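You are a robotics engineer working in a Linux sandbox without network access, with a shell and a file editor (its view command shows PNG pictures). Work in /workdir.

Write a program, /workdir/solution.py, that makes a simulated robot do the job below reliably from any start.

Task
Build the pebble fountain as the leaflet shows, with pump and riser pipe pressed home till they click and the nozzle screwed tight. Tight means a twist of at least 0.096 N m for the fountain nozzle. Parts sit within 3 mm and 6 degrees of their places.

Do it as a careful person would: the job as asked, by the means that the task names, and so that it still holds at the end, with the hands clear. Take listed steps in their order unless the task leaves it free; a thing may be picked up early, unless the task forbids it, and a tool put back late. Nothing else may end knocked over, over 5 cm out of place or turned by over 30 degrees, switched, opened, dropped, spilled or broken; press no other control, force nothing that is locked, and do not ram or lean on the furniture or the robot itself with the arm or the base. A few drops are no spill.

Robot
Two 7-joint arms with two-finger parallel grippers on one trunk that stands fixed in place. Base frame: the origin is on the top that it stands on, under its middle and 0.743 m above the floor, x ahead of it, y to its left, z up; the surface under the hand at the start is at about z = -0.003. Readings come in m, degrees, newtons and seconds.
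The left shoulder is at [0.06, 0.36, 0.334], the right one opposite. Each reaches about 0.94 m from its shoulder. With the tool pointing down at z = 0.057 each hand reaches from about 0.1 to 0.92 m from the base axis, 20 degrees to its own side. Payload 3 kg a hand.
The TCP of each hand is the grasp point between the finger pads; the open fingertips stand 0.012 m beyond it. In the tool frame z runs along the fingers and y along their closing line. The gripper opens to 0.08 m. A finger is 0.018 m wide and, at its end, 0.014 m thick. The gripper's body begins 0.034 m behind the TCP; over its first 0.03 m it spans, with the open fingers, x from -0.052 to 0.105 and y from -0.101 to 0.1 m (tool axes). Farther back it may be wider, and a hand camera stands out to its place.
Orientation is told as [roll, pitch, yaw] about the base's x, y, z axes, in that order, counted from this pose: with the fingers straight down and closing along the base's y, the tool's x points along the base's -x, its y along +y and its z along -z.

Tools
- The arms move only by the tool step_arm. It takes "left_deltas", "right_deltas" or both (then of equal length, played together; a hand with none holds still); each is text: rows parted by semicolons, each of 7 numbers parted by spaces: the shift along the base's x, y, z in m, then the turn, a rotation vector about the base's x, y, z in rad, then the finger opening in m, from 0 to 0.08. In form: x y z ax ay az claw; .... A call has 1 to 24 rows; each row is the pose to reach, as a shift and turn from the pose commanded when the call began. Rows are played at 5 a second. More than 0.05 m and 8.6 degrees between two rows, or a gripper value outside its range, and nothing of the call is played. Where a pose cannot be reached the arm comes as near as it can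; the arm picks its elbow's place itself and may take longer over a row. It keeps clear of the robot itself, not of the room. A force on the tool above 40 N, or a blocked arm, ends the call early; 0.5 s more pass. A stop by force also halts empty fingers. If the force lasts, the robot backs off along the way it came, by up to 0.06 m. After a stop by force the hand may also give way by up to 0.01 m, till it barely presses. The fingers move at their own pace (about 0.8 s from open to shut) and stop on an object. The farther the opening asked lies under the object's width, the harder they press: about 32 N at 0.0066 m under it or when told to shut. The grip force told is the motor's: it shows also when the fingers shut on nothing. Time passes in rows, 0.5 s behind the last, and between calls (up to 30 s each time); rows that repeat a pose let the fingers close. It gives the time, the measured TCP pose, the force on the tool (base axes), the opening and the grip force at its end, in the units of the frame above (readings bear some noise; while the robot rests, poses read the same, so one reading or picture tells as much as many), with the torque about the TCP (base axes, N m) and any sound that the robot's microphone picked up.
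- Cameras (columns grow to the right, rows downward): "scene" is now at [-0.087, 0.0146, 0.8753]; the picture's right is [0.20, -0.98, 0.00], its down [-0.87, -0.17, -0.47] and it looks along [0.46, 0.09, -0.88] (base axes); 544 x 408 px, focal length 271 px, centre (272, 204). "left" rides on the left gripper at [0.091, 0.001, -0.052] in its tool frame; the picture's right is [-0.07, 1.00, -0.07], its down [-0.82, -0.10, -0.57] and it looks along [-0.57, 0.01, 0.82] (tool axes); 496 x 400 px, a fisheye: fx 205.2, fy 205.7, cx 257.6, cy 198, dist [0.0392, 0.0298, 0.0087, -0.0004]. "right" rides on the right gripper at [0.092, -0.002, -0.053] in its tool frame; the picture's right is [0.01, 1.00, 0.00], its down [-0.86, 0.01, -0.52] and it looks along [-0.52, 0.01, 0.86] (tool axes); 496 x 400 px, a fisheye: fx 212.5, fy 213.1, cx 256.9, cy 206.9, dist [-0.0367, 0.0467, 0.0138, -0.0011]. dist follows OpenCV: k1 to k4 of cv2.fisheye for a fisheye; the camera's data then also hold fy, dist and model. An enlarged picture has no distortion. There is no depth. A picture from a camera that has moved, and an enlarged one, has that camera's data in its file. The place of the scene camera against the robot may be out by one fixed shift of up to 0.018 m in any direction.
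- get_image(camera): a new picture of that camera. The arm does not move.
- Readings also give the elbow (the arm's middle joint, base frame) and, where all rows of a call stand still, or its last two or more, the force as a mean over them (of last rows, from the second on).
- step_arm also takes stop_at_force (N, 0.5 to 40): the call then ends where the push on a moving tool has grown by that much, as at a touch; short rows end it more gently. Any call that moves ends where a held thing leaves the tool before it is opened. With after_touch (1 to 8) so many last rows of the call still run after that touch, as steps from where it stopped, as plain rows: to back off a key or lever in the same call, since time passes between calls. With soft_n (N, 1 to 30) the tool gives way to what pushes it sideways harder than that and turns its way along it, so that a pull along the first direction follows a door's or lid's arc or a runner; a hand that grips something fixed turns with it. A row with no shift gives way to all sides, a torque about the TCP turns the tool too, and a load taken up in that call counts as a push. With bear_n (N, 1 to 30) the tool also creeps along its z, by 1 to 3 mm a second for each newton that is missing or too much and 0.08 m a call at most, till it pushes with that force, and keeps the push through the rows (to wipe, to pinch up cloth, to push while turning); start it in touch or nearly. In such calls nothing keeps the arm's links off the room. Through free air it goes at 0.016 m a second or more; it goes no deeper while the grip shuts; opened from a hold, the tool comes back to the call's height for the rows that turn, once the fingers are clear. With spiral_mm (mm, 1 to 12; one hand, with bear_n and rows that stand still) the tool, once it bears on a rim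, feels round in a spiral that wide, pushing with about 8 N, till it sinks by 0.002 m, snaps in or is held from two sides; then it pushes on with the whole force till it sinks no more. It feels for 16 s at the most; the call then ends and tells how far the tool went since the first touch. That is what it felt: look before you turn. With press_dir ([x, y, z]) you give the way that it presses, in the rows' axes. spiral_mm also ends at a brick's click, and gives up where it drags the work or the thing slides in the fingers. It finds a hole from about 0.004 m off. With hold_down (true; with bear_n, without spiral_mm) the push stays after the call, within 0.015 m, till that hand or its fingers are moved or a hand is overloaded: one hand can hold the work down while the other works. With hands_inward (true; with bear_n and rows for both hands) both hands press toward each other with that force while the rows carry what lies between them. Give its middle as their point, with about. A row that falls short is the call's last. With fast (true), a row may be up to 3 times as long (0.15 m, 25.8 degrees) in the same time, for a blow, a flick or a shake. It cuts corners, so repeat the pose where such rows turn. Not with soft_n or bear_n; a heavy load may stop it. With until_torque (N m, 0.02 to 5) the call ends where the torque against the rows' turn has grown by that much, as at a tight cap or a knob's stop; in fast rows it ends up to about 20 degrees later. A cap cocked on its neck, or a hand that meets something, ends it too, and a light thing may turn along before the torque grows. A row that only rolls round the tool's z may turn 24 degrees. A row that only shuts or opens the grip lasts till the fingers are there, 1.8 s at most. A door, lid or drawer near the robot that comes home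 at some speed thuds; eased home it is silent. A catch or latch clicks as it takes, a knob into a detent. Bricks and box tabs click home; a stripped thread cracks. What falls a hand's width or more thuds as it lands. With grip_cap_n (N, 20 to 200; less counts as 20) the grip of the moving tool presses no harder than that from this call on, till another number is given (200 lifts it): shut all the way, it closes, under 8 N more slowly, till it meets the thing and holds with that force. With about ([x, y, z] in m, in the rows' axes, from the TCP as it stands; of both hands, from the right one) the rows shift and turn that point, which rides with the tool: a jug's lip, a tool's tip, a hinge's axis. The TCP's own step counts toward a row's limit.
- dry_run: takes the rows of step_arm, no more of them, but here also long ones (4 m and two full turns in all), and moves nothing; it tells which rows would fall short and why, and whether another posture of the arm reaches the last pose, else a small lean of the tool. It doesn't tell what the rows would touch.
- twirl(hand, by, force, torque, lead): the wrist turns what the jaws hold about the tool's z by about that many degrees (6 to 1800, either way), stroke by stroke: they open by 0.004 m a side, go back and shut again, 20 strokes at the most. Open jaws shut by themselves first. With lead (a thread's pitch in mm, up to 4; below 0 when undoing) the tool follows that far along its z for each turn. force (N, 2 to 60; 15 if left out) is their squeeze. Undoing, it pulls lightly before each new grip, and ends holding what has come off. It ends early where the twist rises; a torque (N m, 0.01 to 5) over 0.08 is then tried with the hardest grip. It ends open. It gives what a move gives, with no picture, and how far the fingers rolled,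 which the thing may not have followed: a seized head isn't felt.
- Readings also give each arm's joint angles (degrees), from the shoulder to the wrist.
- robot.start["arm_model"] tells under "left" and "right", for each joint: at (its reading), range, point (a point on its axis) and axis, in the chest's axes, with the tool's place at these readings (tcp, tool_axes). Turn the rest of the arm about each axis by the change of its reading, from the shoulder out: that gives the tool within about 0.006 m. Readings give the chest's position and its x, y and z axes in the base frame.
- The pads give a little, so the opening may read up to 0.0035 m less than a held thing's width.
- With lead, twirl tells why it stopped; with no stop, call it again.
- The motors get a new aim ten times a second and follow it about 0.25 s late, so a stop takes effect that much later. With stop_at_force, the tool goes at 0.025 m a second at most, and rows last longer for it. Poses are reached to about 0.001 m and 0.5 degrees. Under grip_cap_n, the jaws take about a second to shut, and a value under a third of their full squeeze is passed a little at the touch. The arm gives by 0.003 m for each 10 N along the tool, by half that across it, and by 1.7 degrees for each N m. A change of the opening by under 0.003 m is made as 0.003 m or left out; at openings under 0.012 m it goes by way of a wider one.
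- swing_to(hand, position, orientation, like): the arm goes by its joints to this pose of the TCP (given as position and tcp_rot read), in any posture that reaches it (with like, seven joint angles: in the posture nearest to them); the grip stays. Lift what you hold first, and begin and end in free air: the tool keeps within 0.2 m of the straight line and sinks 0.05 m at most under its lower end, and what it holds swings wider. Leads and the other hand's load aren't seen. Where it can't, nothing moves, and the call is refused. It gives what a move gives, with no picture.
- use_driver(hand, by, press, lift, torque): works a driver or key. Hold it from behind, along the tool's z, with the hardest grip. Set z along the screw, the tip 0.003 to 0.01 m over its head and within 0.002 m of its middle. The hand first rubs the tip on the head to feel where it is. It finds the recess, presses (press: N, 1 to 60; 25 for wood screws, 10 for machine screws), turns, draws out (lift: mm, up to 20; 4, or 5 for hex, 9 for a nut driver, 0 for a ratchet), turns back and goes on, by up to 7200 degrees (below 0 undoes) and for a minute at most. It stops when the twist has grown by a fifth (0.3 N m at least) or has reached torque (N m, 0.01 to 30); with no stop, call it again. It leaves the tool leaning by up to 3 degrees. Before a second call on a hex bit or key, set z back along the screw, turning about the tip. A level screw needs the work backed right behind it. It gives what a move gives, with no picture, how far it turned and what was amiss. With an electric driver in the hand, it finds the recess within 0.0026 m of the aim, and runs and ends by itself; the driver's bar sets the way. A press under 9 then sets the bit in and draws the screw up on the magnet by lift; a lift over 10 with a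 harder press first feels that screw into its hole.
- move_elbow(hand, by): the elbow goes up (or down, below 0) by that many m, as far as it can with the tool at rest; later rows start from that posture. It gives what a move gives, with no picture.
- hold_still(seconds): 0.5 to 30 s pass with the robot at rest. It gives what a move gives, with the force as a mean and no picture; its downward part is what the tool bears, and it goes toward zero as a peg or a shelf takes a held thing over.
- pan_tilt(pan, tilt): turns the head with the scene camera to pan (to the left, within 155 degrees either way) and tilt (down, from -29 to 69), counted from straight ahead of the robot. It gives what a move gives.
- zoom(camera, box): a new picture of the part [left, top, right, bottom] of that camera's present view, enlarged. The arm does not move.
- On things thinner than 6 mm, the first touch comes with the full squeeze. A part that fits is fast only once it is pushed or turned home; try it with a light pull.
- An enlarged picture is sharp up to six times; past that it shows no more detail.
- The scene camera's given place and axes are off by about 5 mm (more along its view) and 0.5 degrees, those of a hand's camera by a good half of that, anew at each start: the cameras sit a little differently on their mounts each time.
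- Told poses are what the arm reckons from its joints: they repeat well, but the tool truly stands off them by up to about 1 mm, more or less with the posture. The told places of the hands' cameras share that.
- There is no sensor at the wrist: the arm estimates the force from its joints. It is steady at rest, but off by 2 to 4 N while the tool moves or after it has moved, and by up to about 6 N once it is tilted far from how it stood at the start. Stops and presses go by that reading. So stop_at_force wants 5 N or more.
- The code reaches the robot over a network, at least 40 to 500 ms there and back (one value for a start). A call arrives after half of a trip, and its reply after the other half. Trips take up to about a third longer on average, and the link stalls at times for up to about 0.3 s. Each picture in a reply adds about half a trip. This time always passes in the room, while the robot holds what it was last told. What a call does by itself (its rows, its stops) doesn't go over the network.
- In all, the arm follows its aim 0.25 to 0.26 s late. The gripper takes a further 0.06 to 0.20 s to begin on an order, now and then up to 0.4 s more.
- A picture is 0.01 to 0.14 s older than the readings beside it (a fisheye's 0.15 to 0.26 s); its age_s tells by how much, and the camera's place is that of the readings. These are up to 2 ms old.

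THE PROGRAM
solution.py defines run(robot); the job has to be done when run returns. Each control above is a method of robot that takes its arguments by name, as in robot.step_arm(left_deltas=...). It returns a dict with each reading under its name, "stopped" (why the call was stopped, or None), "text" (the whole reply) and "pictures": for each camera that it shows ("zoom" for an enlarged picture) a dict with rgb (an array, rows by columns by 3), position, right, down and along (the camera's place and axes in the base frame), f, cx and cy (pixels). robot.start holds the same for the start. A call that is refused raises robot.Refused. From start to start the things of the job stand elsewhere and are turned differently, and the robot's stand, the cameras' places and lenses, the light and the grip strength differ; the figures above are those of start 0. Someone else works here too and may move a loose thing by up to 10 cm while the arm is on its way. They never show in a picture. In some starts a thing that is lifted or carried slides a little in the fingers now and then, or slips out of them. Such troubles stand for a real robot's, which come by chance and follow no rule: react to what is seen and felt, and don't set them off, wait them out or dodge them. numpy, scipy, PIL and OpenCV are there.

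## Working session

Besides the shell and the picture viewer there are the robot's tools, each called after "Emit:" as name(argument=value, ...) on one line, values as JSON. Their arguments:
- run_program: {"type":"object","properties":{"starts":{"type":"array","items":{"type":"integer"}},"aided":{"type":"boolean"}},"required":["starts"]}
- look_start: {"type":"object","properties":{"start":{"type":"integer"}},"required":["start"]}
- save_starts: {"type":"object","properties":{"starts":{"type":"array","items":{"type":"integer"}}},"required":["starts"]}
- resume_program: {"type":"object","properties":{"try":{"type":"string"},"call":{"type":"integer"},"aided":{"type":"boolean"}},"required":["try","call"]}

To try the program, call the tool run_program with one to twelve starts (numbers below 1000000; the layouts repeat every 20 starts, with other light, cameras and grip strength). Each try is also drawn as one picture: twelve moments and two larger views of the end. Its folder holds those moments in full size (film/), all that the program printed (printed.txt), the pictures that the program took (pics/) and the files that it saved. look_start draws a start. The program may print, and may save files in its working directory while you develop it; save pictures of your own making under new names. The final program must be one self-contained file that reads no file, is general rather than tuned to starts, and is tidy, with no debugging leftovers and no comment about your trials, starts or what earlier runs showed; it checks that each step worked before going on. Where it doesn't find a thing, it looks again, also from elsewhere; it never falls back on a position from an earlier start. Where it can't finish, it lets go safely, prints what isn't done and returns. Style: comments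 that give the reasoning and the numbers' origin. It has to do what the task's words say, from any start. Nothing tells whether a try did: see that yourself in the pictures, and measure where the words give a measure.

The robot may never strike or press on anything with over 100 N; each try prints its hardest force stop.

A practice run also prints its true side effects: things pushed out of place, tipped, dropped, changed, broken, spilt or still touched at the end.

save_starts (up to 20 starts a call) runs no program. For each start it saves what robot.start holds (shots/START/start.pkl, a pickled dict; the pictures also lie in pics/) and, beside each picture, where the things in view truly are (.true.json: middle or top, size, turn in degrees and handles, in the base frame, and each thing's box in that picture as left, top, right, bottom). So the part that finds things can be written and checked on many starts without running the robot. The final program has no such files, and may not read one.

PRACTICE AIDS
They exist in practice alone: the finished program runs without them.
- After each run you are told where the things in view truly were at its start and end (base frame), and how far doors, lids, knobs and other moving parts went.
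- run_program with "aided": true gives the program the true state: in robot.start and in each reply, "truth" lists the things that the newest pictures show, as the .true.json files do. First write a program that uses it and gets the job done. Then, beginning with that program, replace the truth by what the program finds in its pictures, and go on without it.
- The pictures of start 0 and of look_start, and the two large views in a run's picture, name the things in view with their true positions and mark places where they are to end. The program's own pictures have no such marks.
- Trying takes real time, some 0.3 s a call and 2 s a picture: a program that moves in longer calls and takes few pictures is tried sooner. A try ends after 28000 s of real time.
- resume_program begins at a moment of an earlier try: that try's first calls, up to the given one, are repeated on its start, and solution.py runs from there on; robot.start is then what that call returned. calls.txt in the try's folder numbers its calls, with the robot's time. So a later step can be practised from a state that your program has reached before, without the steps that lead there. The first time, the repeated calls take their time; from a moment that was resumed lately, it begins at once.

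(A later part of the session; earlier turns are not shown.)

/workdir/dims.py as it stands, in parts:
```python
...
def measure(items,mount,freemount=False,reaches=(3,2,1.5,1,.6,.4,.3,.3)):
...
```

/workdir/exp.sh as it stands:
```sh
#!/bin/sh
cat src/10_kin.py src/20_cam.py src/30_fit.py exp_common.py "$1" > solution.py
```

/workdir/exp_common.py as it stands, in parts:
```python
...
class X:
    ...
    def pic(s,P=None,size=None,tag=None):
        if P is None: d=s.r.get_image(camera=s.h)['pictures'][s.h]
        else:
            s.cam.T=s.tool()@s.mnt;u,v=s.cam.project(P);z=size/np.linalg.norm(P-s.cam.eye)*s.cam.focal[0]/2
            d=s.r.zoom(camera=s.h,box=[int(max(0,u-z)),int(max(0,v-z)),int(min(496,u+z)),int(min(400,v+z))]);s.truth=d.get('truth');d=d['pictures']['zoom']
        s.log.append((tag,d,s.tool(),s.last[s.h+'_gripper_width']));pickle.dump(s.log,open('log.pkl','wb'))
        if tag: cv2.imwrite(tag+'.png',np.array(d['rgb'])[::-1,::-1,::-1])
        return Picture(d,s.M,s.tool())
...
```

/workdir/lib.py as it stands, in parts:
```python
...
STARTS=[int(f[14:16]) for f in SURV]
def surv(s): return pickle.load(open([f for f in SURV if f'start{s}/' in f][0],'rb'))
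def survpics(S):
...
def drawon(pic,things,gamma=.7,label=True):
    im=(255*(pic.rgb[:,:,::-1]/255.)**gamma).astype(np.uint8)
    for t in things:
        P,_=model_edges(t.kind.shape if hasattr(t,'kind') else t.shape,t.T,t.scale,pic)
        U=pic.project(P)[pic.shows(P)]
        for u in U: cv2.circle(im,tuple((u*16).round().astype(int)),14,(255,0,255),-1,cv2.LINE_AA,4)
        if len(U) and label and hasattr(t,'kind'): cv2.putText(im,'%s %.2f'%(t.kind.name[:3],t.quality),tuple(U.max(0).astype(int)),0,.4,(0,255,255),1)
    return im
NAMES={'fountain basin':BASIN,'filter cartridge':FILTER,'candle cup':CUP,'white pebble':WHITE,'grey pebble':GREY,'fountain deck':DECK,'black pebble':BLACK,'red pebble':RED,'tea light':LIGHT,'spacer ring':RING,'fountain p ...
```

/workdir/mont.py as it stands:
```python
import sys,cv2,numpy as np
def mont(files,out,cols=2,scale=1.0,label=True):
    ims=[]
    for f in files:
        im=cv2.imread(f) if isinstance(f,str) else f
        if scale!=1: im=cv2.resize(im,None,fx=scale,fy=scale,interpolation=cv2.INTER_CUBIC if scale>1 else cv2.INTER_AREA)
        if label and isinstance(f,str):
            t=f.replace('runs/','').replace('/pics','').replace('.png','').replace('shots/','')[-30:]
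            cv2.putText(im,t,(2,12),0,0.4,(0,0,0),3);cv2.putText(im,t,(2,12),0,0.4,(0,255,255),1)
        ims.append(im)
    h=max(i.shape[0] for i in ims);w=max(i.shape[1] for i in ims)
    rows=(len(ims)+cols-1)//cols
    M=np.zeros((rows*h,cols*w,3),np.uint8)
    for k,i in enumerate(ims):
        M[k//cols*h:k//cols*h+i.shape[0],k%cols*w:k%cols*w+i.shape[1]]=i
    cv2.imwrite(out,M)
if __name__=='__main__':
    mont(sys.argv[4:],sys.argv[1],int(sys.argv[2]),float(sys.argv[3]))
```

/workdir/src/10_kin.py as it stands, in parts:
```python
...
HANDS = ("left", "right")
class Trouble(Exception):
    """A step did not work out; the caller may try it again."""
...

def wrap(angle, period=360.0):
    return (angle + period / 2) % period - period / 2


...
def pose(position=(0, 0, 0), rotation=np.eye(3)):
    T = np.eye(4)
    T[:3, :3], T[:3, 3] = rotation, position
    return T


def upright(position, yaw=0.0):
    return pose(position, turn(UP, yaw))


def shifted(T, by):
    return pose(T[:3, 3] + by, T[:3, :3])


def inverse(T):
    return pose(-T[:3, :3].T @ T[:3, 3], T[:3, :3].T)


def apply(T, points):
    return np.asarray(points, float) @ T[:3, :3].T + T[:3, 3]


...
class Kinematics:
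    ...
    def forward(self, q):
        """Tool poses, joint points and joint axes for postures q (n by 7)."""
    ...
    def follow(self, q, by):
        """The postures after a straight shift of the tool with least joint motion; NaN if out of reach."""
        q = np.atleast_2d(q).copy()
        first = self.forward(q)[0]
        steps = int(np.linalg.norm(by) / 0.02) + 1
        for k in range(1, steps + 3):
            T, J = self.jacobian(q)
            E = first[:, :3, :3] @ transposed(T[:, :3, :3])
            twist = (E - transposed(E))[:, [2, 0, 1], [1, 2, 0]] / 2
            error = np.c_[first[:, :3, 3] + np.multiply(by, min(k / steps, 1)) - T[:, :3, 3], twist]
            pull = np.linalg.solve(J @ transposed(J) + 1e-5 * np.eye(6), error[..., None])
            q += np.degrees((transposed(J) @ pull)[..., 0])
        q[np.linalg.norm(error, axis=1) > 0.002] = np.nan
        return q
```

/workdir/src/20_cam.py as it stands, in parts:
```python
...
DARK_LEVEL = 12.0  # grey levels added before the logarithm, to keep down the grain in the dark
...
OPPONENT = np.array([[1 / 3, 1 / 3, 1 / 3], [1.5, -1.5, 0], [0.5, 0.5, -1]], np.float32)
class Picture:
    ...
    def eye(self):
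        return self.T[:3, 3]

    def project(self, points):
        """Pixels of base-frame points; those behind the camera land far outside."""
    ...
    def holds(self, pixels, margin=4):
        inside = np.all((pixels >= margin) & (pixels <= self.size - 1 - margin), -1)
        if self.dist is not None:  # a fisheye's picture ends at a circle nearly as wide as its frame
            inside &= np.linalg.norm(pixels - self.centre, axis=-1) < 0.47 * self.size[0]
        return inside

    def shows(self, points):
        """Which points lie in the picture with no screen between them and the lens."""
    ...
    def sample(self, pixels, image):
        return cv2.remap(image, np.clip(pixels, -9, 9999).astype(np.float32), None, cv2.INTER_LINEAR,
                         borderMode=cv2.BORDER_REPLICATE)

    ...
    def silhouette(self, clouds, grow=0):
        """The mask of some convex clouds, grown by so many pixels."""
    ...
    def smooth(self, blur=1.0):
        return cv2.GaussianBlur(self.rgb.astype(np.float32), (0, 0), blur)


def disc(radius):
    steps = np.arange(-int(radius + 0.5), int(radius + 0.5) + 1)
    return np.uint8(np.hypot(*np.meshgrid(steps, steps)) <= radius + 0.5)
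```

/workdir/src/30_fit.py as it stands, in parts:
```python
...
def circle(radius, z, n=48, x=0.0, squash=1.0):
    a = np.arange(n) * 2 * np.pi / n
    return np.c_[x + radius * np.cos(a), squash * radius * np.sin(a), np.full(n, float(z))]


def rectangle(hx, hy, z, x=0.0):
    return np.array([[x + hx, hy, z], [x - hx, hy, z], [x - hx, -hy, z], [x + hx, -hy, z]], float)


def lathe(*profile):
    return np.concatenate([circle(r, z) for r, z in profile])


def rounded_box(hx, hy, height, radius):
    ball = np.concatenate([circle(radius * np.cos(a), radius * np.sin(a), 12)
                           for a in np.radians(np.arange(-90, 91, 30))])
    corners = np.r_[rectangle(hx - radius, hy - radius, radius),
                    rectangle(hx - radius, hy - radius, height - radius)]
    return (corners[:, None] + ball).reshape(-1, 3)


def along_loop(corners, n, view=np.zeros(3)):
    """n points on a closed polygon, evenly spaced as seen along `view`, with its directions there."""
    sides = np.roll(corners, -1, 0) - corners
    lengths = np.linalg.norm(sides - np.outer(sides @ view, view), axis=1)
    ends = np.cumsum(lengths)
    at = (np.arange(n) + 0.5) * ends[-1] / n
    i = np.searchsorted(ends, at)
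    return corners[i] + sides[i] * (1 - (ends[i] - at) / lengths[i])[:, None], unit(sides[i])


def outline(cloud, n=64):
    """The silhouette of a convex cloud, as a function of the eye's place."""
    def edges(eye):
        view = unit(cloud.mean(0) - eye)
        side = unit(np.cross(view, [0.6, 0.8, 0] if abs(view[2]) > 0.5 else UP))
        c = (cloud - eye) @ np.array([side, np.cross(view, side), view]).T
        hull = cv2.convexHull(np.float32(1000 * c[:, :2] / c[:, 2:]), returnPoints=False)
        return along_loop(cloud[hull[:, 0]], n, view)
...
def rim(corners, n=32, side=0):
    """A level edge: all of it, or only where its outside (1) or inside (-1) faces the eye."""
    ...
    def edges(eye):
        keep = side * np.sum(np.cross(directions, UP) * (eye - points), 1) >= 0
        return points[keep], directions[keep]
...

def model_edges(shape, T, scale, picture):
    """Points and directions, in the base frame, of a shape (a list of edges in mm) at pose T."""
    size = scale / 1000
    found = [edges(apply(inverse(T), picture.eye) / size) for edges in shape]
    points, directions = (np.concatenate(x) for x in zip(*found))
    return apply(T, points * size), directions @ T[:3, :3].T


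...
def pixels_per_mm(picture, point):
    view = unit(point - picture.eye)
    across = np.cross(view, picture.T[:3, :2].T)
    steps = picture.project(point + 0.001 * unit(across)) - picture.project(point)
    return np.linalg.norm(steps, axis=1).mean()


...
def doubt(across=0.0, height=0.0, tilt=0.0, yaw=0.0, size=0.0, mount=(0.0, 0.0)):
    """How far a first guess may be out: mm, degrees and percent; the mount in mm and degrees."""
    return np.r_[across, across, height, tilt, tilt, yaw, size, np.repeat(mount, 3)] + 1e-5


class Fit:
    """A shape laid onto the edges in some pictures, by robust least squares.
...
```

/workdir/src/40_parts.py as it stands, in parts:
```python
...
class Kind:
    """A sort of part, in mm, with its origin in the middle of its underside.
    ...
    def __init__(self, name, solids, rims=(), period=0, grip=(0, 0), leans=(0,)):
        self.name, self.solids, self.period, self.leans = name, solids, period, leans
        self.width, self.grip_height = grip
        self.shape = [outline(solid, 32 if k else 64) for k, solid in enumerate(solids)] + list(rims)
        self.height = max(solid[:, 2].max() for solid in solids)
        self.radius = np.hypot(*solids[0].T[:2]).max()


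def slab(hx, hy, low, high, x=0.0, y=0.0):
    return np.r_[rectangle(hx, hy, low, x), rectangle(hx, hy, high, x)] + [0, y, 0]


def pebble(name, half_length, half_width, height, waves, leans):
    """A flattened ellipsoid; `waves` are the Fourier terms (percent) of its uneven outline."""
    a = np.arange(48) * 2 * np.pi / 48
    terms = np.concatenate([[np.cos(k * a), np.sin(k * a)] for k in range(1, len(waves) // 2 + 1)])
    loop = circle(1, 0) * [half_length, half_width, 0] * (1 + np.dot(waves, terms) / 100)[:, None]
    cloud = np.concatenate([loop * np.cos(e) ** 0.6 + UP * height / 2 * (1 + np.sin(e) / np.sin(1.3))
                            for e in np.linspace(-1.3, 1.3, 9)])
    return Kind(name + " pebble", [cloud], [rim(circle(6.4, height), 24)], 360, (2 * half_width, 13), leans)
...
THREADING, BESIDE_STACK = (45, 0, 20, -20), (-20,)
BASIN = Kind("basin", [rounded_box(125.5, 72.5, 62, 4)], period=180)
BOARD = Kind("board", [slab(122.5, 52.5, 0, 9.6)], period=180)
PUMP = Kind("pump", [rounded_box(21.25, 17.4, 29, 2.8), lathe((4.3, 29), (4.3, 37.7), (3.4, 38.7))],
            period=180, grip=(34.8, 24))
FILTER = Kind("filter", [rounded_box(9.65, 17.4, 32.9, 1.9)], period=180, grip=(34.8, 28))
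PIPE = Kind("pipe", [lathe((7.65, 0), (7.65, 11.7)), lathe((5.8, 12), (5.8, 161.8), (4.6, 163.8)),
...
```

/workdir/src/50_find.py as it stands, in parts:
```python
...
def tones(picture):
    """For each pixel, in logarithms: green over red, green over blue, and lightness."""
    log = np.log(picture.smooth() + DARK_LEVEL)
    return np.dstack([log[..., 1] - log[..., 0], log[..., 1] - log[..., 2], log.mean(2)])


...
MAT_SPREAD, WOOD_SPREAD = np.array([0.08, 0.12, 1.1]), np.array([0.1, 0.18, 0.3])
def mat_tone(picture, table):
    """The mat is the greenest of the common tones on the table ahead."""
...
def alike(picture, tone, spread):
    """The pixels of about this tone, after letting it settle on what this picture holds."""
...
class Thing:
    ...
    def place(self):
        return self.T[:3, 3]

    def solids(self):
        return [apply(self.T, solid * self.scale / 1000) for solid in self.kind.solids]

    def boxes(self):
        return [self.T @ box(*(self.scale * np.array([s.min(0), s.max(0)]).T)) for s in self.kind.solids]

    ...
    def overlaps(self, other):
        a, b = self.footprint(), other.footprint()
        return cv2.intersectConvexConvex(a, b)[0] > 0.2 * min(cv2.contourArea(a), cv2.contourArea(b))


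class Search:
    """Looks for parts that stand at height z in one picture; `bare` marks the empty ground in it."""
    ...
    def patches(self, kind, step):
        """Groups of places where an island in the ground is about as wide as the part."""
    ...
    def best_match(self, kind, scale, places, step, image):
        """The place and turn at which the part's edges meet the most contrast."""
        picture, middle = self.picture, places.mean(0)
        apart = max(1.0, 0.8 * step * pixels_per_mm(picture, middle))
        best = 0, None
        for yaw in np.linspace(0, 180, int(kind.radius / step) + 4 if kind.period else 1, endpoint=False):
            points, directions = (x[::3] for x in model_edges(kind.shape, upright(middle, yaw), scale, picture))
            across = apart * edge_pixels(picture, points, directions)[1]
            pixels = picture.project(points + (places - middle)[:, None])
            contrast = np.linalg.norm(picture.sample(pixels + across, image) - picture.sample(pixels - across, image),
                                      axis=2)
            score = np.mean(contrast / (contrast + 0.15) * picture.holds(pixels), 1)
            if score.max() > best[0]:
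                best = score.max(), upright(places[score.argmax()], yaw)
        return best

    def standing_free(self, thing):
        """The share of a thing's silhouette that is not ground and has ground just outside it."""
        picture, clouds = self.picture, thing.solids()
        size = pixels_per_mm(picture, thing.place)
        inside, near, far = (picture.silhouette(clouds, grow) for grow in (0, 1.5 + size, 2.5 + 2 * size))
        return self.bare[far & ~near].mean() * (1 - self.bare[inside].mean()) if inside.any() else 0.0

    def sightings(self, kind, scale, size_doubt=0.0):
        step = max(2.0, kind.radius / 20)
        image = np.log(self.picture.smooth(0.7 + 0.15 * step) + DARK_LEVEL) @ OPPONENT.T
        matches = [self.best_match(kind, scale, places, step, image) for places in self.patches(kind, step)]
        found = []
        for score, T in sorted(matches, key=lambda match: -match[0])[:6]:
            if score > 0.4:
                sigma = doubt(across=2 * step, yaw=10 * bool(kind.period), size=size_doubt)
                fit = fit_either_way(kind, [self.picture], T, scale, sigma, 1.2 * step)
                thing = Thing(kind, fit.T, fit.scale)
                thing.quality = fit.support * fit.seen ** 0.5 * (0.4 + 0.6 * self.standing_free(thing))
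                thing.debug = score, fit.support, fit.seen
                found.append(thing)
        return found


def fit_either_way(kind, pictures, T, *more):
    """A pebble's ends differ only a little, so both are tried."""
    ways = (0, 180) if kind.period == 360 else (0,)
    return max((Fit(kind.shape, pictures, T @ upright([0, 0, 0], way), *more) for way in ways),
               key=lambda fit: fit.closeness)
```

View /workdir/tmp/a.png

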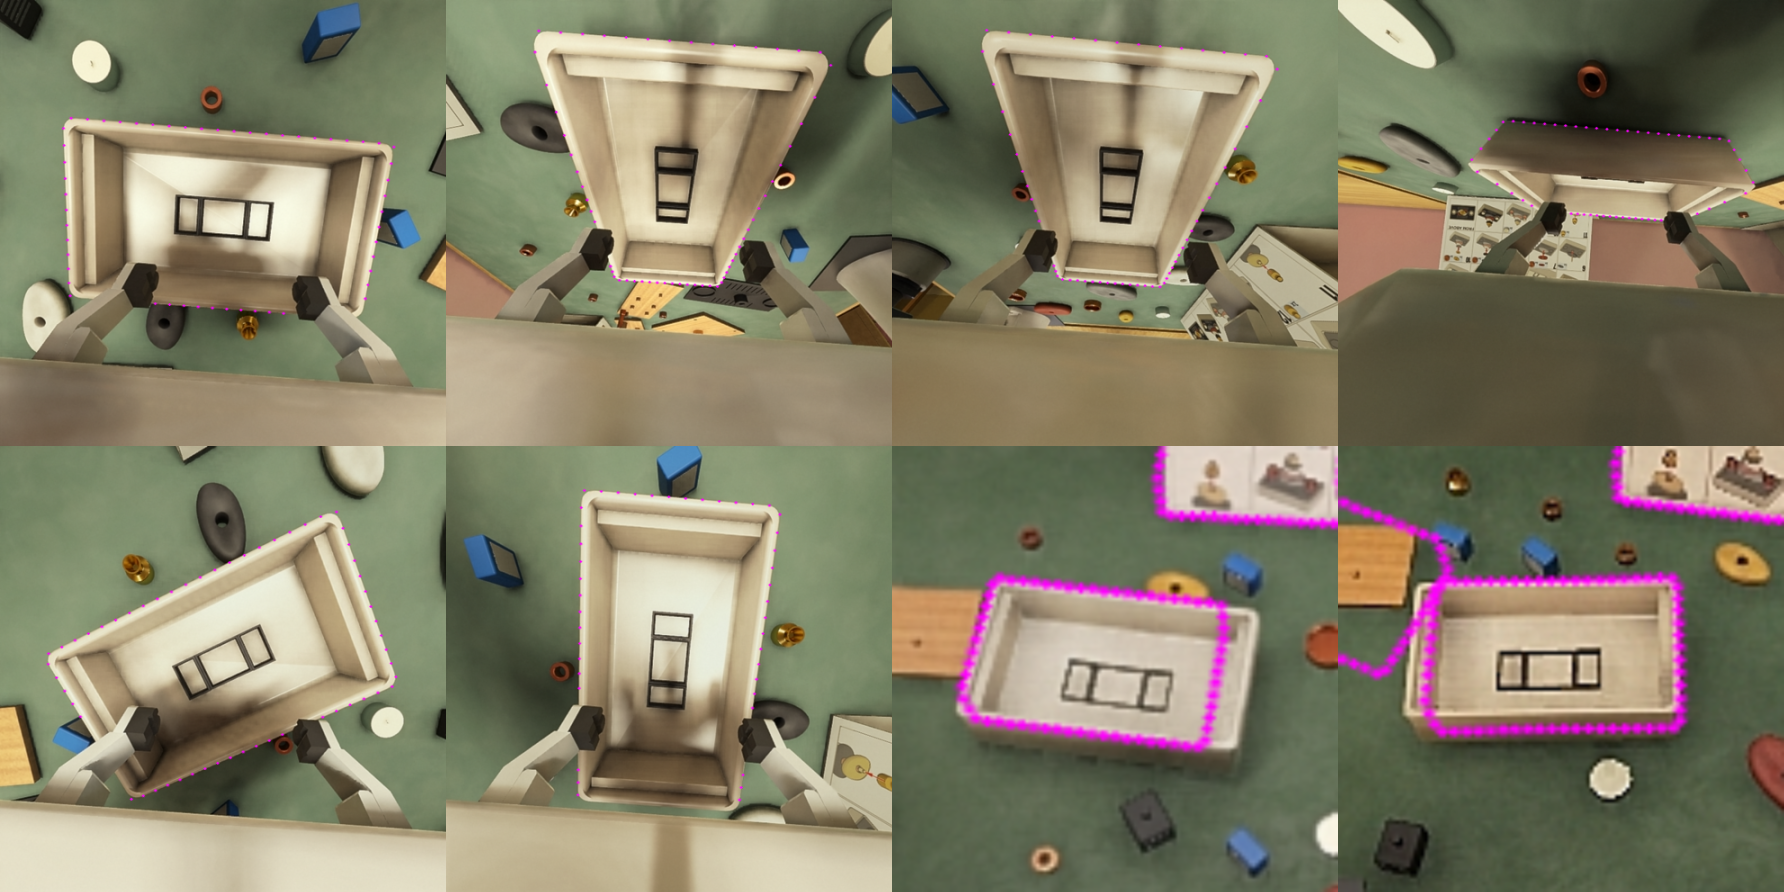

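```bash
cd /workdir && sed -i "1s/.*/exec(open('lib.py').read())/" dims.py && cat > t7.py <<'E'
exec(open('dims.py').read())
def tub(hx,hy,h,rc,rf,z0):
    prof=[(rc-rf+rf*np.cos(a),h-rf+rf*np.sin(a)) for a in np.radians([0,30,60,90])]+[(rc-rf+rf*np.cos(a),z0+rf-rf*np.sin(a)) for a in np.radians([0,30,60,90])]
    c=np.concatenate([circle(r,z,16) for r,z in prof])
    return (rectangle(hx-rc,hy-rc,0)[:,None]+c).reshape(-1,3)
def bays(ox,oy,px,iy,fx,fc,z0,z1,z2):
    return [outline(slab(ox,oy,z0,z2))]+[rim(rectangle(h,iy,z,x),32,s) for h,x,t in((px,0,z1),(fx,fc,z2),(fx,-fc,z2)) for z,s in((z0,-1),(t,1))]
it=[dict(name='basin',idx=list(range(1,26,2)),build=lambda *a:[outline(tub(*a),160)],p=[406.87,142.04,-3,-99.85,125.5,72.5,62,8,2.5,2],sig=[2,2,1e-4,1,2,2,2,4,2,3]),
 dict(name='basin',idx=[0,2,4,8,10,12,14,16,18,20,22,24],build=bays,p=[406.87,142.04,-3,-99.85,50.8,20.8,21.75,17.9,10.2,37.7,9.5,15.3,18.1],sig=[2,2,1e-4,1]+[2]*9)]
m,ims=measure(it,[0.87,1.13,2.26,.23,.21,-.17],True,(1.5,1,1,.6,.4,.3));print(m)
mont([ims[i] for i in (1,3,7,12,13,14,20,22)],'tmp/a.png',4,.9)
E
python3 t7.py
```

```text
basin [406.93 142.02  -3.   -99.81 125.8   72.67  62.39   9.9    3.92   3.61]
basin [406.87 142.01  -3.   -99.81  50.88  20.72  21.7   17.88  10.18  37.71   9.44  15.01  17.77]
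[ 0.72  1.14  2.39  0.22  0.24 -0.17]
```

View /workdir/tmp/a.png

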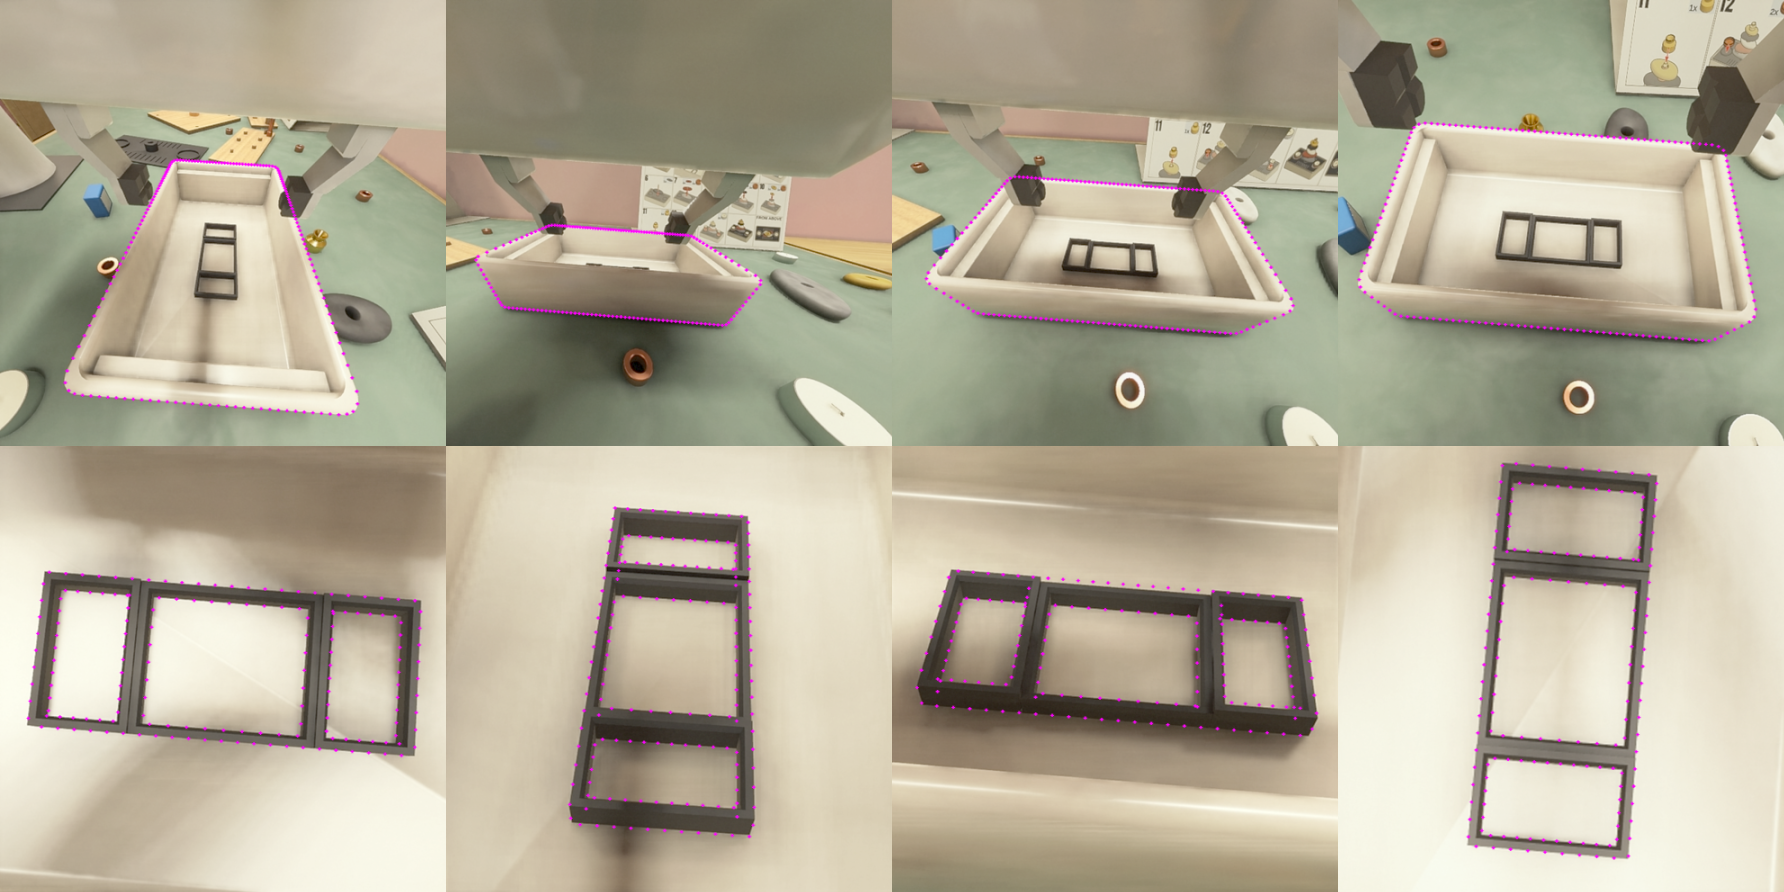

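```bash
cd /workdir && python3 - <<'E'
def sub(f,a,b):
    s=open(f).read();assert s.count(a)==1,(f,a,s.count(a));open(f,'w').write(s.replace(a,b))
f='src/30_fit.py'
s=open(f).read();i=s.index('def rounded_box');j=s.index('def along_loop')
s=s[:i]+'''def slab(hx, hy, low, high, x=0.0, y=0.0):
    return np.r_[rectangle(hx, hy, low, x), rectangle(hx, hy, high, x)] + [0, y, 0]


def rounded_box(hx, hy, low, high, corner, fillet):
    arc = [(corner - fillet * (1 - np.cos(a)), fillet * (1 - np.sin(a))) for a in np.radians([0, 30, 60, 90])]
    post = np.concatenate([circle(r, z, 12) for r, drop in arc for z in (low + drop, high - drop)])
    return (rectangle(hx - corner, hy - corner, 0)[:, None] + post).reshape(-1, 3)


'''+s[j:]
open(f,'w').write(s)
sub(f,'def model_edges','''def only(edges, test):
    """The edges at those points x, y, z that pass the test."""
    def some(eye):
        points, directions = edges(eye)
        return points[test(*points.T)], directions[test(*points.T)]
    return some


def model_edges''')
f='src/40_parts.py'
sub(f,'''def slab(hx, hy, low, high, x=0.0, y=0.0):
    return np.r_[rectangle(hx, hy, low, x), rectangle(hx, hy, high, x)] + [0, y, 0]


''','')
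sub(f,'''BASIN = Kind("basin", [rounded_box(125.5, 72.5, 62, 4)], period=180)''','''BASIN = Kind("basin", [rounded_box(125.8, 72.7, 3.6, 62.4, 9.9, 3.9)], period=180)
# The black frames on the basin's floor that take the pump and the two filters.
BAYS = [only(outline(slab(50.9, 20.7, 9.4, 17.8)), lambda x, y, z: abs(x) > 26)] + [
    rim(rectangle(half, 17.9, z, x), 32, side)
    for half, x, top in ((21.7, 0, 15), (10.2, 37.7, 17.8), (10.2, -37.7, 17.8)) for z, side in ((9.4, -1), (top, 1))]''')
sub(f,'rounded_box(21.25, 17.4, 29, 2.8)','rounded_box(21.25, 17.4, 0, 29, 2.8, 2.8)')
sub(f,'rounded_box(9.65, 17.4, 32.9, 1.9)','rounded_box(9.65, 17.4, 0, 32.9, 1.9, 1.9)')
f='src/50_find.py'
sub(f,'''            contrast = np.linalg.norm(picture.sample(pixels + across, image) - picture.sample(pixels - across, image),
                                      axis=2)
            score = np.mean(contrast / (contrast + 0.15) * picture.holds(pixels), 1)
            if score.max() > best[0]:
                best = score.max(), upright(places[score.argmax()], yaw)''','''            change = picture.sample(pixels + across, image) - picture.sample(pixels - across, image)
            contrast = np.linalg.norm(change[..., :3], axis=2)
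            score = np.mean((contrast / (contrast + 0.15) + abs(change[..., 3])) * picture.holds(pixels), 1)
            if score.max() > best[0]:
                best = score.max(), upright(places[score.argmax()], yaw), scale''')
sub(f,'best = 0, None','best = 0, None, scale')
s=open(f).read();i=s.index('    def sightings');j=s.index('def fit_either_way')
s=s[:i]+'''    def sightings(self, kind, scales):
        """All that may be such a part, each with a quality of up to 1; of several scales, the best is refined."""
        step = max(2.0, kind.radius / 25)
        blur = 0.7 + 0.15 * step
        image = np.dstack([np.log(self.picture.smooth(blur) + DARK_LEVEL) @ OPPONENT.T,
                           cv2.GaussianBlur(np.float32(self.bare), (0, 0), blur)])
        matches = [max((self.best_match(kind, scale, places, step, image) for scale in scales), key=first)
                   for places in self.patches(kind, step)]
        sigma = doubt(across=2 * step, yaw=10 * bool(kind.period), size=len(scales) - 1)
        found = []
        for score, T, scale in sorted(matches, key=first)[-6:]:
            if score > 0.55:
                fit = fit_either_way(kind, [self.picture], T, scale, sigma, step)
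                thing = Thing(kind, fit.T, fit.scale)
                thing.quality = fit.closeness * fit.seen ** 0.5 * (0.2 + 0.8 * self.standing_free(thing))
                thing.debug = score, fit.support, fit.closeness, fit.seen, self.standing_free(thing); thing.pic = self.picture
                found.append(thing)
        return found


'''+s[j:]
open(f,'w').write(s)
sub('src/10_kin.py','def wrap(','''def first(row):
    return row[0]


def wrap(''')
sub('src/10_kin.py','''        first = self.forward(q)[0]
''','''        begin = self.forward(q)[0]
''')
sub('src/10_kin.py','E = first[','E = begin[');sub('src/10_kin.py','np.c_[first[','np.c_[begin[')
E
cat > ed.py <<'E'
def sub(f,a,b):
    f=f if '.' in f else __import__('glob').glob(f'/workdir/src/{f}*')[0]
    s=open(f).read();assert s.count(a)==1,(f,a,s.count(a));open(f,'w').write(s.replace(a,b))
def between(f,a,b,new):
    f=f if '.' in f else __import__('glob').glob(f'/workdir/src/{f}*')[0]
    s=open(f).read();assert s.count(a)==1,(f,a,s.count(a));i=s.index(a);j=s.index(b,i+1) if b else len(s);open(f,'w').write(s[:i]+new+s[j:])
E
cat > src/55_world.py <<'E'


# ---------------------------------------------------------------- what is where

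def best_of(things):
    return max(things, key=lambda thing: thing.quality, default=None)


class World:
    """What the program knows of the table, the cameras and the state of the build."""

    def __init__(self):
        self.mounts = {camera: np.eye(4) for camera in HANDS + ("scene",)}
        self.basin = self.board = None
        self.loose = []

    @property
    def table(self):
        return self.basin.place[2] if self.basin else 0.0  # the robot stands on the table's level

    @property
    def scale(self):
        return self.basin.scale

    def find_basin(self, pictures):
        """Measure the basin with the hands' cameras, and line the scene camera up on it."""
        scene = [p for p in pictures if p.camera == "scene"]
        hands = [p for p in pictures if p.camera != "scene"]
        scales = (0.94, 0.98, 1.02, 1.06)
        rough = best_of(Search(scene[0], scene[0].bare, self.table).sightings(BASIN, scales))
        seen = best_of(thing for p in hands if p.whole for thing in Search(p, p.bare, self.table).sightings(BASIN, scales)
                       if rough and thing.overlaps(rough))
        if seen is None:
            raise Trouble("the basin is not to be seen")
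        fit = Fit(BASIN.shape + BAYS, hands, seen.T, seen.scale, doubt(10, 5, 0, 3, 3), 5)
        self.basin = Thing(BASIN, fit.T, fit.scale)
        camera = shifted(scene[0].T, fit.T[:3, 3] - scene[0].eye + (scene[0].eye - rough.place) * fit.scale / rough.scale)
        for picture in scene:
            picture.T = camera
        f2 = Fit(BASIN.shape + BAYS, scene[1:], fit.T, fit.scale, doubt(mount=(10, 0.3)), 3)
        self.mounts["scene"] = inverse(scene[1].told) @ scene[1].T
        scene[0].T = scene[1].T
        self.debug = rough.quality, seen.quality, fit.support, f2.support

    def find_parts(self, pictures, kinds):
        close = [p for p in pictures if not p.whole]
        for picture in pictures:
            picture.screens += self.basin.boxes()
        searches = [Search(p, p.bare, self.table) for p in pictures]
        found = [thing for kind in set(kinds + [BOARD]) for search in searches
                 if kind.radius > 100 or not search.picture.whole
                 for thing in search.sightings(kind, [self.scale])]
        return found
E
cat > t6.py <<'E'
exec(open('lib.py').read())
ims=[]
for s in STARTS:
    t0=time.time()
    S=surv(s);P=survpics(S);tr=S['truth'][0]
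    for p in P:
        if p.whole: tone=mat_tone(p,0)
        p.bare=alike(p,tone,MAT_SPREAD)
    W=World();W.find_basin(P)
    print(s,np.array(W.debug),1000*(W.basin.place-[*tr['centre'][:2],tr['foot_top_z'][0]]),'%.3f %.3f'%(W.scale,tr['size'][0]/.251),'%.1f'%(time.time()-t0),end=' ')
    F=[t for p in P for t in Search(p,p.bare,W.table).sightings(BOARD,[.95,1,1.05])]
    F.sort(key=lambda t:-t.quality);b=F[0]
    print([('%.2f %.3f'%(t.quality,t.scale)) for t in F[:3]],'%.2f'%max([t.quality for t in F if not t.overlaps(b)]))
    g=np.stack(np.meshgrid(np.arange(-160,160),np.arange(-80,80),[9.6]),-1)[:,:,0]/1000
    ims.append(b.pic.sample(b.pic.project(apply(b.T,g)),drawon(b.pic,[b],1,False)))
mont(ims,'tmp/a.png',5,1)
E
python3 t6.py
```

```text
40 [0.66 0.46 0.62 0.99] [-4.5  -2.6   5.77] 0.978 1.000 4.5 ['0.75 0.900', '0.60 0.931', '0.59 0.985'] 0.49
41 [0.57 0.62 0.79 0.99] [1.02 5.72 0.01] 1.026 1.032 4.5 ['0.60 1.020', '0.58 0.847', '0.58 1.018'] 0.58
42 [0.61 0.5  0.78 0.99] [0.96 5.07 7.24] 1.004 1.020 4.8 ['0.74 0.908', '0.63 0.980', '0.62 0.974'] 0.51
43 [0.53 0.82 0.64 0.99] [-3.75 -2.02 -0.28] 0.994 1.004 5.3 ['0.59 0.929', '0.58 0.982', '0.58 0.981'] 0.53
44 [0.67 0.62 0.67 1.  ] [3.11 5.52 2.16] 0.981 1.004 4.2 ['0.71 0.910', '0.60 0.956', '0.55 0.979'] 0.52
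45 [0.6  0.52 0.58 0.99] [-4.82 -3.48  8.73] 0.923 0.968 4.2 ['0.75 0.830', '0.65 0.829', '0.59 0.895'] 0.58
46 [0.68 0.69 0.63 0.99] [0.2  1.66 3.16] 0.935 0.968 4.4 ['0.80 0.855', '0.62 1.142', '0.61 1.110'] 0.62
47 [0.79 0.68 0.5  1.  ] [-1.75  9.79  3.38] 1.014 1.028 4.6 ['0.65 0.922', '0.60 1.004', '0.57 1.009'] 0.47
48 [0.79 0.64 0.66 0.99] [6.94 0.24 2.89] 1.003 1.024 5.2 ['0.67 0.963', '0.60 0.926', '0.59 0.993'] 0.59
49 [0.79 0.75 0.6  0.99] [-1.67  6.74  4.36] 0.970 1.000 4.5 ['0.71 0.910', '0.60 0.964', '0.58 0.973'] 0.50
52 [0.76 0.84 0.92 1.  ] [-0.84 -3.67 -3.59] 1.018 1.012 4.7 ['0.69 1.007', '0.64 0.997', '0.63 1.006'] 0.52
53 [0.57 0.56 0.79 0.98] [-1.15  1.7  -3.17] 1.030 1.032 5.6 ['0.85 0.940', '0.60 1.007', '0.57 1.013'] 0.51
54 [0.81 0.71 0.84 0.96] [ 1.61  0.8  -0.29] 0.979 0.988 4.6 ['0.74 0.904', '0.55 0.999', '0.52 0.952'] 0.55
55 [0.72 0.92 0.76 0.96] [1.68 1.25 7.99] 0.971 0.996 5.1 ['0.71 0.882', '0.68 0.897', '0.65 0.890'] 0.68
56 [0.89 0.62 0.75 0.99] [-0.2  -6.12  2.83] 1.009 1.016 4.9 ['0.75 0.921', '0.67 0.941', '0.60 1.000'] 0.46
57 [0.66 0.63 0.73 0.98] [5.36 1.62 1.62] 1.031 1.036 4.8 ['0.74 0.953', '0.60 1.020', '0.55 1.001'] 0.49
58 [0.65 0.59 0.7  0.99] [1.48 4.65 5.59] 0.966 0.984 4.3 ['0.61 0.846', '0.61 0.956', '0.60 0.955'] 0.55
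59 [0.62 0.7  0.72 0.97] [3.5  0.02 3.4 ] 0.984 1.000 4.3 ['0.66 0.862', '0.61 0.980', '0.58 0.861'] 0.48src/50_find.py:81: RuntimeWarning: overflow encountered in multiply
  self.inland = 1000 * FINE * cv2.distanceTransform(1 - self.ground, cv2.DIST_L2, 5)
```

View /workdir/tmp/a.png

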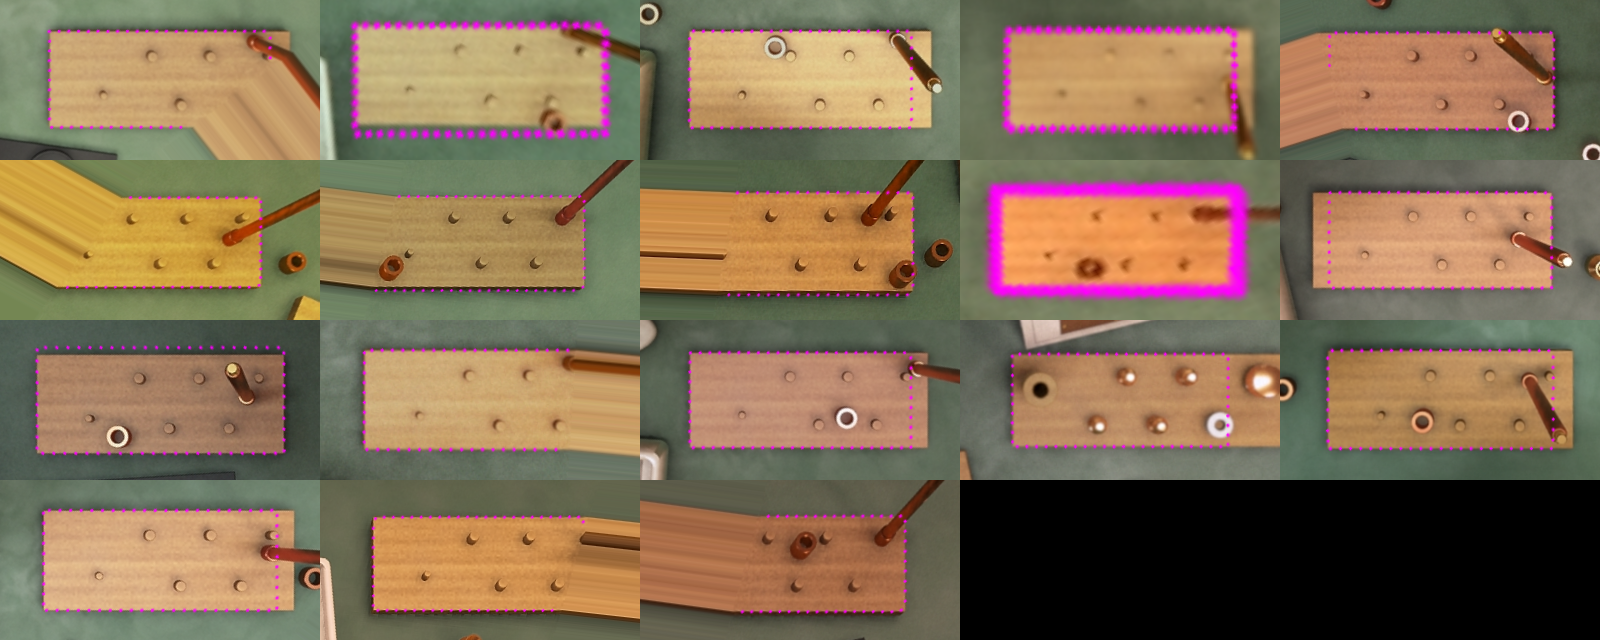

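```bash
cd /workdir
python3 - <<'E'
from ed import *
sub('40','''BOARD = Kind("board", [slab(122.5, 52.5, 0, 9.6)], period=180)''','''PEGS = ((-19.3, -24), (38.6, -24), (96.5, -24), (-67.5, 14.5), (9.6, 24), (67.5, 24))
BOARD = Kind("board", [slab(120.5, 48.2, 0, 9.6)] + [lathe((5.3, 9.6), (5.3, 19)) + [x, y, 0] for x, y in PEGS], period=360)''')
sub('40','outline(solid, 32 if k else 64)','outline(solid, min(32, 64 // k_max) if k else 64)')
sub('40','''        self.shape = [outline(solid, min(32, 64 // k_max) if k else 64) for k, solid in enumerate(solids)] + list(rims)''','''        self.shape = [outline(solids[0])] + [outline(s, 96 // max(3, len(solids))) for s in solids[1:]] + list(rims)''')
sub('50','''cv2.distanceTransform(1 - self.ground, cv2.DIST_L2, 5)''','''cv2.distanceTransform(1 - self.ground, cv2.DIST_L2, 5).clip(0, 999)''')
sub('50','''"""A pebble's ends differ only a little, so both are tried."""''','''"""The two ends of a pebble, or of the board, differ only a little, so both are tried."""''')
between('55','    def find_basin',None,'''    def spot_basin(self, picture):
        """A first idea of the basin from one picture; its size and the table's height are still open."""
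        basin = best_of(Search(picture, picture.bare, self.table).sightings(BASIN, (0.94, 0.98, 1.02, 1.06)))
        if basin is None or basin.quality < LEAST_QUALITY:
            raise Trouble("the basin is not to be seen")
        self.basin = basin

    def line_up_scene(self, pictures):
        """Correct the scene camera's place by the basin, which the hands have measured."""
        whole, tiles = pictures[0], pictures[1:]
        seen = best_of(Search(whole, whole.bare, self.table).sightings(BASIN, self.scale * np.array([0.97, 1, 1.03])))
        eye = self.basin.place + (whole.eye - seen.place) * self.scale / seen.scale
        for tile in tiles:
            tile.T = pose(eye, whole.T[:3, :3])
        Fit(BASIN.shape + BAYS, tiles, self.basin.T, self.scale, doubt(mount=(10, 0.3)))
        self.mounts["scene"] = inverse(tiles[0].told) @ tiles[0].T

    def searches_on(self, thing, height, pictures):
        """Searches for what stands on the flat top of a thing."""
        top = apply(thing.T, rectangle(*thing.kind.solids[0].max(0)[:2], height) * self.scale / 1000)
        spots = top[2] + np.random.default_rng(0).random((200, 2)) @ (top[[1, 3]] - top[2])
        for picture in pictures:
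            seen = spots[picture.shows(spots)]
            if len(seen) > 20:
                tone = np.median(picture.sample(picture.project(seen)[None], tones(picture))[0], 0)
                bare = picture.bare | picture.silhouette([top]) & alike(picture, tone, WOOD_SPREAD)
                # The thing's own narrow sides are ground, too.
                bare = cv2.morphologyEx(np.uint8(bare), cv2.MORPH_CLOSE, disc(2.5 * pixels_per_mm(picture, seen[0])))
                yield Search(picture, bare > 0, top[0, 2], top)

    def find_parts(self, pictures, kinds):
        """Find one loose part for each entry of `kinds`, as far as the pictures show them."""
        on_mat = [Search(picture, picture.bare, self.table) for picture in pictures]
        close = [picture for picture in pictures if not picture.whole]
        boards = sorted((thing for search in on_mat for thing in search.sightings(BOARD, [self.scale])),
                        key=lambda thing: thing.quality)
        fits = [fit_either_way(BOARD, close, board.T, self.scale, doubt(5, yaw=3), 6) for board in boards[-4:]]
        self.board = Thing(BOARD, max(fits, key=lambda fit: fit.closeness).T, self.scale)
        self.debug=[(round(b.quality,2),round(f.closeness,2),b.overlaps(self.board)) for b,f in zip(boards[-4:],fits)]
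        on_board = list(self.searches_on(self.board, 9.6, close))
        found = []
        for kind in set(kinds):
            for search in on_mat + on_board:
                if kind is DECK or not search.picture.whole:
                    found += [thing for thing in search.sightings(kind, [self.scale])
                              if thing.overlaps(self.board) == (search in on_board)]
        self.all = found
        wanted, self.loose = list(kinds), []
        for thing in sorted(found, key=lambda thing: -thing.quality):
            if (thing.kind in wanted and thing.quality > LEAST_QUALITY
                    and not any(thing.overlaps(other) for other in self.loose + [self.basin])):
                wanted.remove(thing.kind)
                self.loose.append(thing)
        return wanted
''')
sub('55','def best_of','''LEAST_QUALITY = 0.25


def best_of''')
E
cat >> lib.py <<'E'
def trueworld(s):
    S=surv(s);P=survpics(S);tr=S['truth'][0]
    for p in P:
        if p.whole: tone=mat_tone(p,0)
        p.bare=alike(p,tone,MAT_SPREAD)
    W=World();W.basin=Thing(BASIN,upright([*tr['centre'][:2],tr['foot_top_z'][0]],tr['yaw']),tr['size'][0]/.251)
    W.line_up_scene(P[:9])
    for p in P: p.T=p.told@W.mounts[p.camera];p.screens+=W.basin.boxes()
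    return S,P,W
E
cat > t6.py <<'E'
exec(open('lib.py').read())
from multiprocessing import Pool
cv2.setNumThreads(1)
def one(s):
    t0=time.time()
    S,P,W=trueworld(s)
    miss=W.find_parts(P,[st[0] for st in STEPS])
    bad=[];errs=[]
    for t in S['truth'][1:]:
        d=min([1000*np.linalg.norm(f.place[:2]-t['centre'][:2]) for f in W.loose if f.kind is NAMES[t['name']]],default=999)
        if d>8: bad.append((t['name'],t['centre'],int(d)))
        else: errs.append(d)
    false=best_of(t for t in W.all if not any(t.overlaps(o) for o in W.loose+[W.basin]))
    conf=max((t.quality/o.quality,t.kind.name,o.kind.name) for t in W.all for o in W.loose if t.kind is not o.kind and t.overlaps(o))
    print(s,'%.0fs'%(time.time()-t0),'miss',[k.name for k in miss],bad,'err %.1f'%max(errs),'low',[(t.kind.name,'%.2f'%t.quality) for t in W.loose[-2:]],'false %s %.2f'%(false.kind.name,false.quality),'conf %.2f %s/%s'%conf,[d for d in W.debug if not d[2]],flush=True)
    row=[]
    for t in sorted(W.loose,key=lambda t:t.kind.name):
        u=t.pic.project(t.place);r=pixels_per_mm(t.pic,t.place)*(t.kind.radius+15)
        row.append(cv2.resize(cv2.getRectSubPix(t.pic.rgb[:,:,::-1].copy(),(int(2*r),)*2,tuple(u)),(80,80)))
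    pickle.dump(dict(basin=W.basin.T,scale=W.scale,board=W.board.T,loose=[(t.kind.name,t.T,P.index(t.pic)) for t in W.loose]),open(f'tmp/w{s}.pkl','wb'))
    return np.hstack(row)
with Pool(2) as p: ims=p.map(one,[int(a) for a in sys.argv[1:]] or STARTS,1)
mont(ims,'tmp/a.png',1,1)
E
OPENBLAS_NUM_THREADS=1 python3 t6.py
```

```text
41 38s miss [] [] err 6.8 low [('red pebble', '0.30'), ('yellow pebble', '0.27')] false filter 0.26 conf 1.31 grey pebble/red pebble [(np.float64(0.19), np.float64(0.22), False)]
40 46s miss ['white pebble', 'cup'] [('candle cup', [0.118, -0.174, 0.004], 192), ('grey pebble', [0.361, -0.14, 0.006], 9), ('red pebble', [0.183, -0.261, 0.006], 368), ('white pebble', [0.506, -0.077, 0.006], 999)] err 7.7 low [('nozzle', '0.33'), ('black pebble', '0.33')] false grey pebble 0.36 conf 1.00 white pebble/black pebble []
42 48s miss [] [] err 3.2 low [('black pebble', '0.41'), ('red pebble', '0.39')] false filter 0.31 conf 1.08 white pebble/black pebble []
43 50s miss ['red pebble'] [('fountain deck', [0.174, 0.204, 0.007], 10), ('grey pebble', [0.515, -0.359, 0.006], 170), ('red pebble', [0.443, -0.511, 0.006], 999)] err 6.3 low [('cup', '0.46'), ('black pebble', '0.45')] false grey pebble 0.41 conf 0.94 white pebble/black pebble []
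44 47s miss ['red pebble'] [('grey pebble', [0.297, -0.156, 0.003], 158), ('red pebble', [0.45, -0.113, 0.003], 999), ('spacer ring', [0.317, 0.509, 0.0], 83)] err 4.8 low [('black pebble', '0.35'), ('ring', '0.26')] false grey pebble 0.40 conf 0.89 black pebble/yellow pebble []
45 40s miss ['black pebble', 'cup'] [('candle cup', [0.16, -0.264, -0.003], 120), ('grey pebble', [0.364, -0.153, 0.0], 116), ('red pebble', [0.375, -0.267, 0.0], 228), ('white pebble', [0.195, -0.127, -0.001], 184), ('black pebble', [0.012, -0.107, -0.001], 999)] err 3.5 low [('red pebble', '0.37'), ('grey pebble', '0.35')] false filter 0.36 conf 0.95 white pebble/red pebble []
46 50s miss ['black pebble'] [('red pebble', [0.325, -0.207, 0.0], 322), ('white pebble', [0.12, 0.04, -0.001], 431), ('black pebble', [0.32, -0.344, -0.001], 999)] err 5.5 low [('white pebble', '0.47'), ('red pebble', '0.34')] false grey pebble 0.35 conf 1.13 white pebble/red pebble []
47 49s miss ['black pebble'] [('red pebble', [0.26, -0.136, 0.004], 125), ('white pebble', [0.22, -0.254, 0.004], 214), ('black pebble', [0.107, -0.072, 0.004], 999)] err 6.2 low [('white pebble', '0.42'), ('red pebble', '0.32')] false grey pebble 0.38 conf 1.21 white pebble/red pebble []
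48 40s miss ['red pebble'] [('red pebble', [0.533, 0.067, 0.003], 999)] err 5.6 low [('pipe', '0.43'), ('black pebble', '0.38')] false grey pebble 0.31 conf 1.10 white pebble/black pebble []
49 50s miss [] [] err 6.8 low [('black pebble', '0.38'), ('red pebble', '0.31')] false filter 0.31 conf 1.30 grey pebble/red pebble []
52 44s miss [] [] err 4.3 low [('pipe', '0.46'), ('red pebble', '0.32')] false filter 0.32 conf 1.28 grey pebble/red pebble []
53 42s miss ['white pebble'] [('red pebble', [0.317, -0.095, 0.004], 210), ('white pebble', [0.386, -0.295, 0.003], 999)] err 4.1 low [('deck', '0.39'), ('red pebble', '0.39')] false grey pebble 0.46 conf 0.98 white pebble/red pebble []
54 47s miss ['red pebble'] [('grey pebble', [0.036, -0.169, 0.005], 401), ('red pebble', [0.366, -0.4, 0.005], 999)] err 4.6 low [('pipe', '0.43'), ('black pebble', '0.32')] false grey pebble 0.39 conf 1.41 white pebble/black pebble []
55 54s miss [] [] err 2.9 low [('black pebble', '0.38'), ('red pebble', '0.36')] false filter 0.41 conf 1.31 grey pebble/red pebble []
56 50s miss [] [('white pebble', [0.343, -0.344, 0.008], 122), ('black pebble', [0.302, -0.458, 0.008], 111)] err 4.0 low [('black pebble', '0.38'), ('red pebble', '0.27')] false filter 0.30 conf 1.42 grey pebble/red pebble []
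57 46s miss [] [] err 4.5 low [('pipe', '0.37'), ('red pebble', '0.36')] false filter 0.27 conf 1.19 white pebble/black pebble []
58 47s miss ['black pebble'] [('red pebble', [0.091, -0.219, -0.001], 135), ('white pebble', [0.196, -0.301, -0.001], 149), ('black pebble', [0.334, -0.343, -0.001], 999)] err 4.8 low [('red pebble', '0.34'), ('cup', '0.28')] false grey pebble 0.43 conf 0.92 black pebble/white pebble []
59 37s miss ['black pebble'] [('grey pebble', [0.265, -0.121, 0.006], 297), ('red pebble', [0.385, -0.399, 0.006], 232), ('white pebble', [0.46, -0.178, 0.006], 136), ('black pebble', [0.355, -0.092, 0.006], 999)] err 4.6 low [('grey pebble', '0.40'), ('cup', '0.39')] false grey pebble 0.40 conf 0.98 white pebble/red pebble []
```

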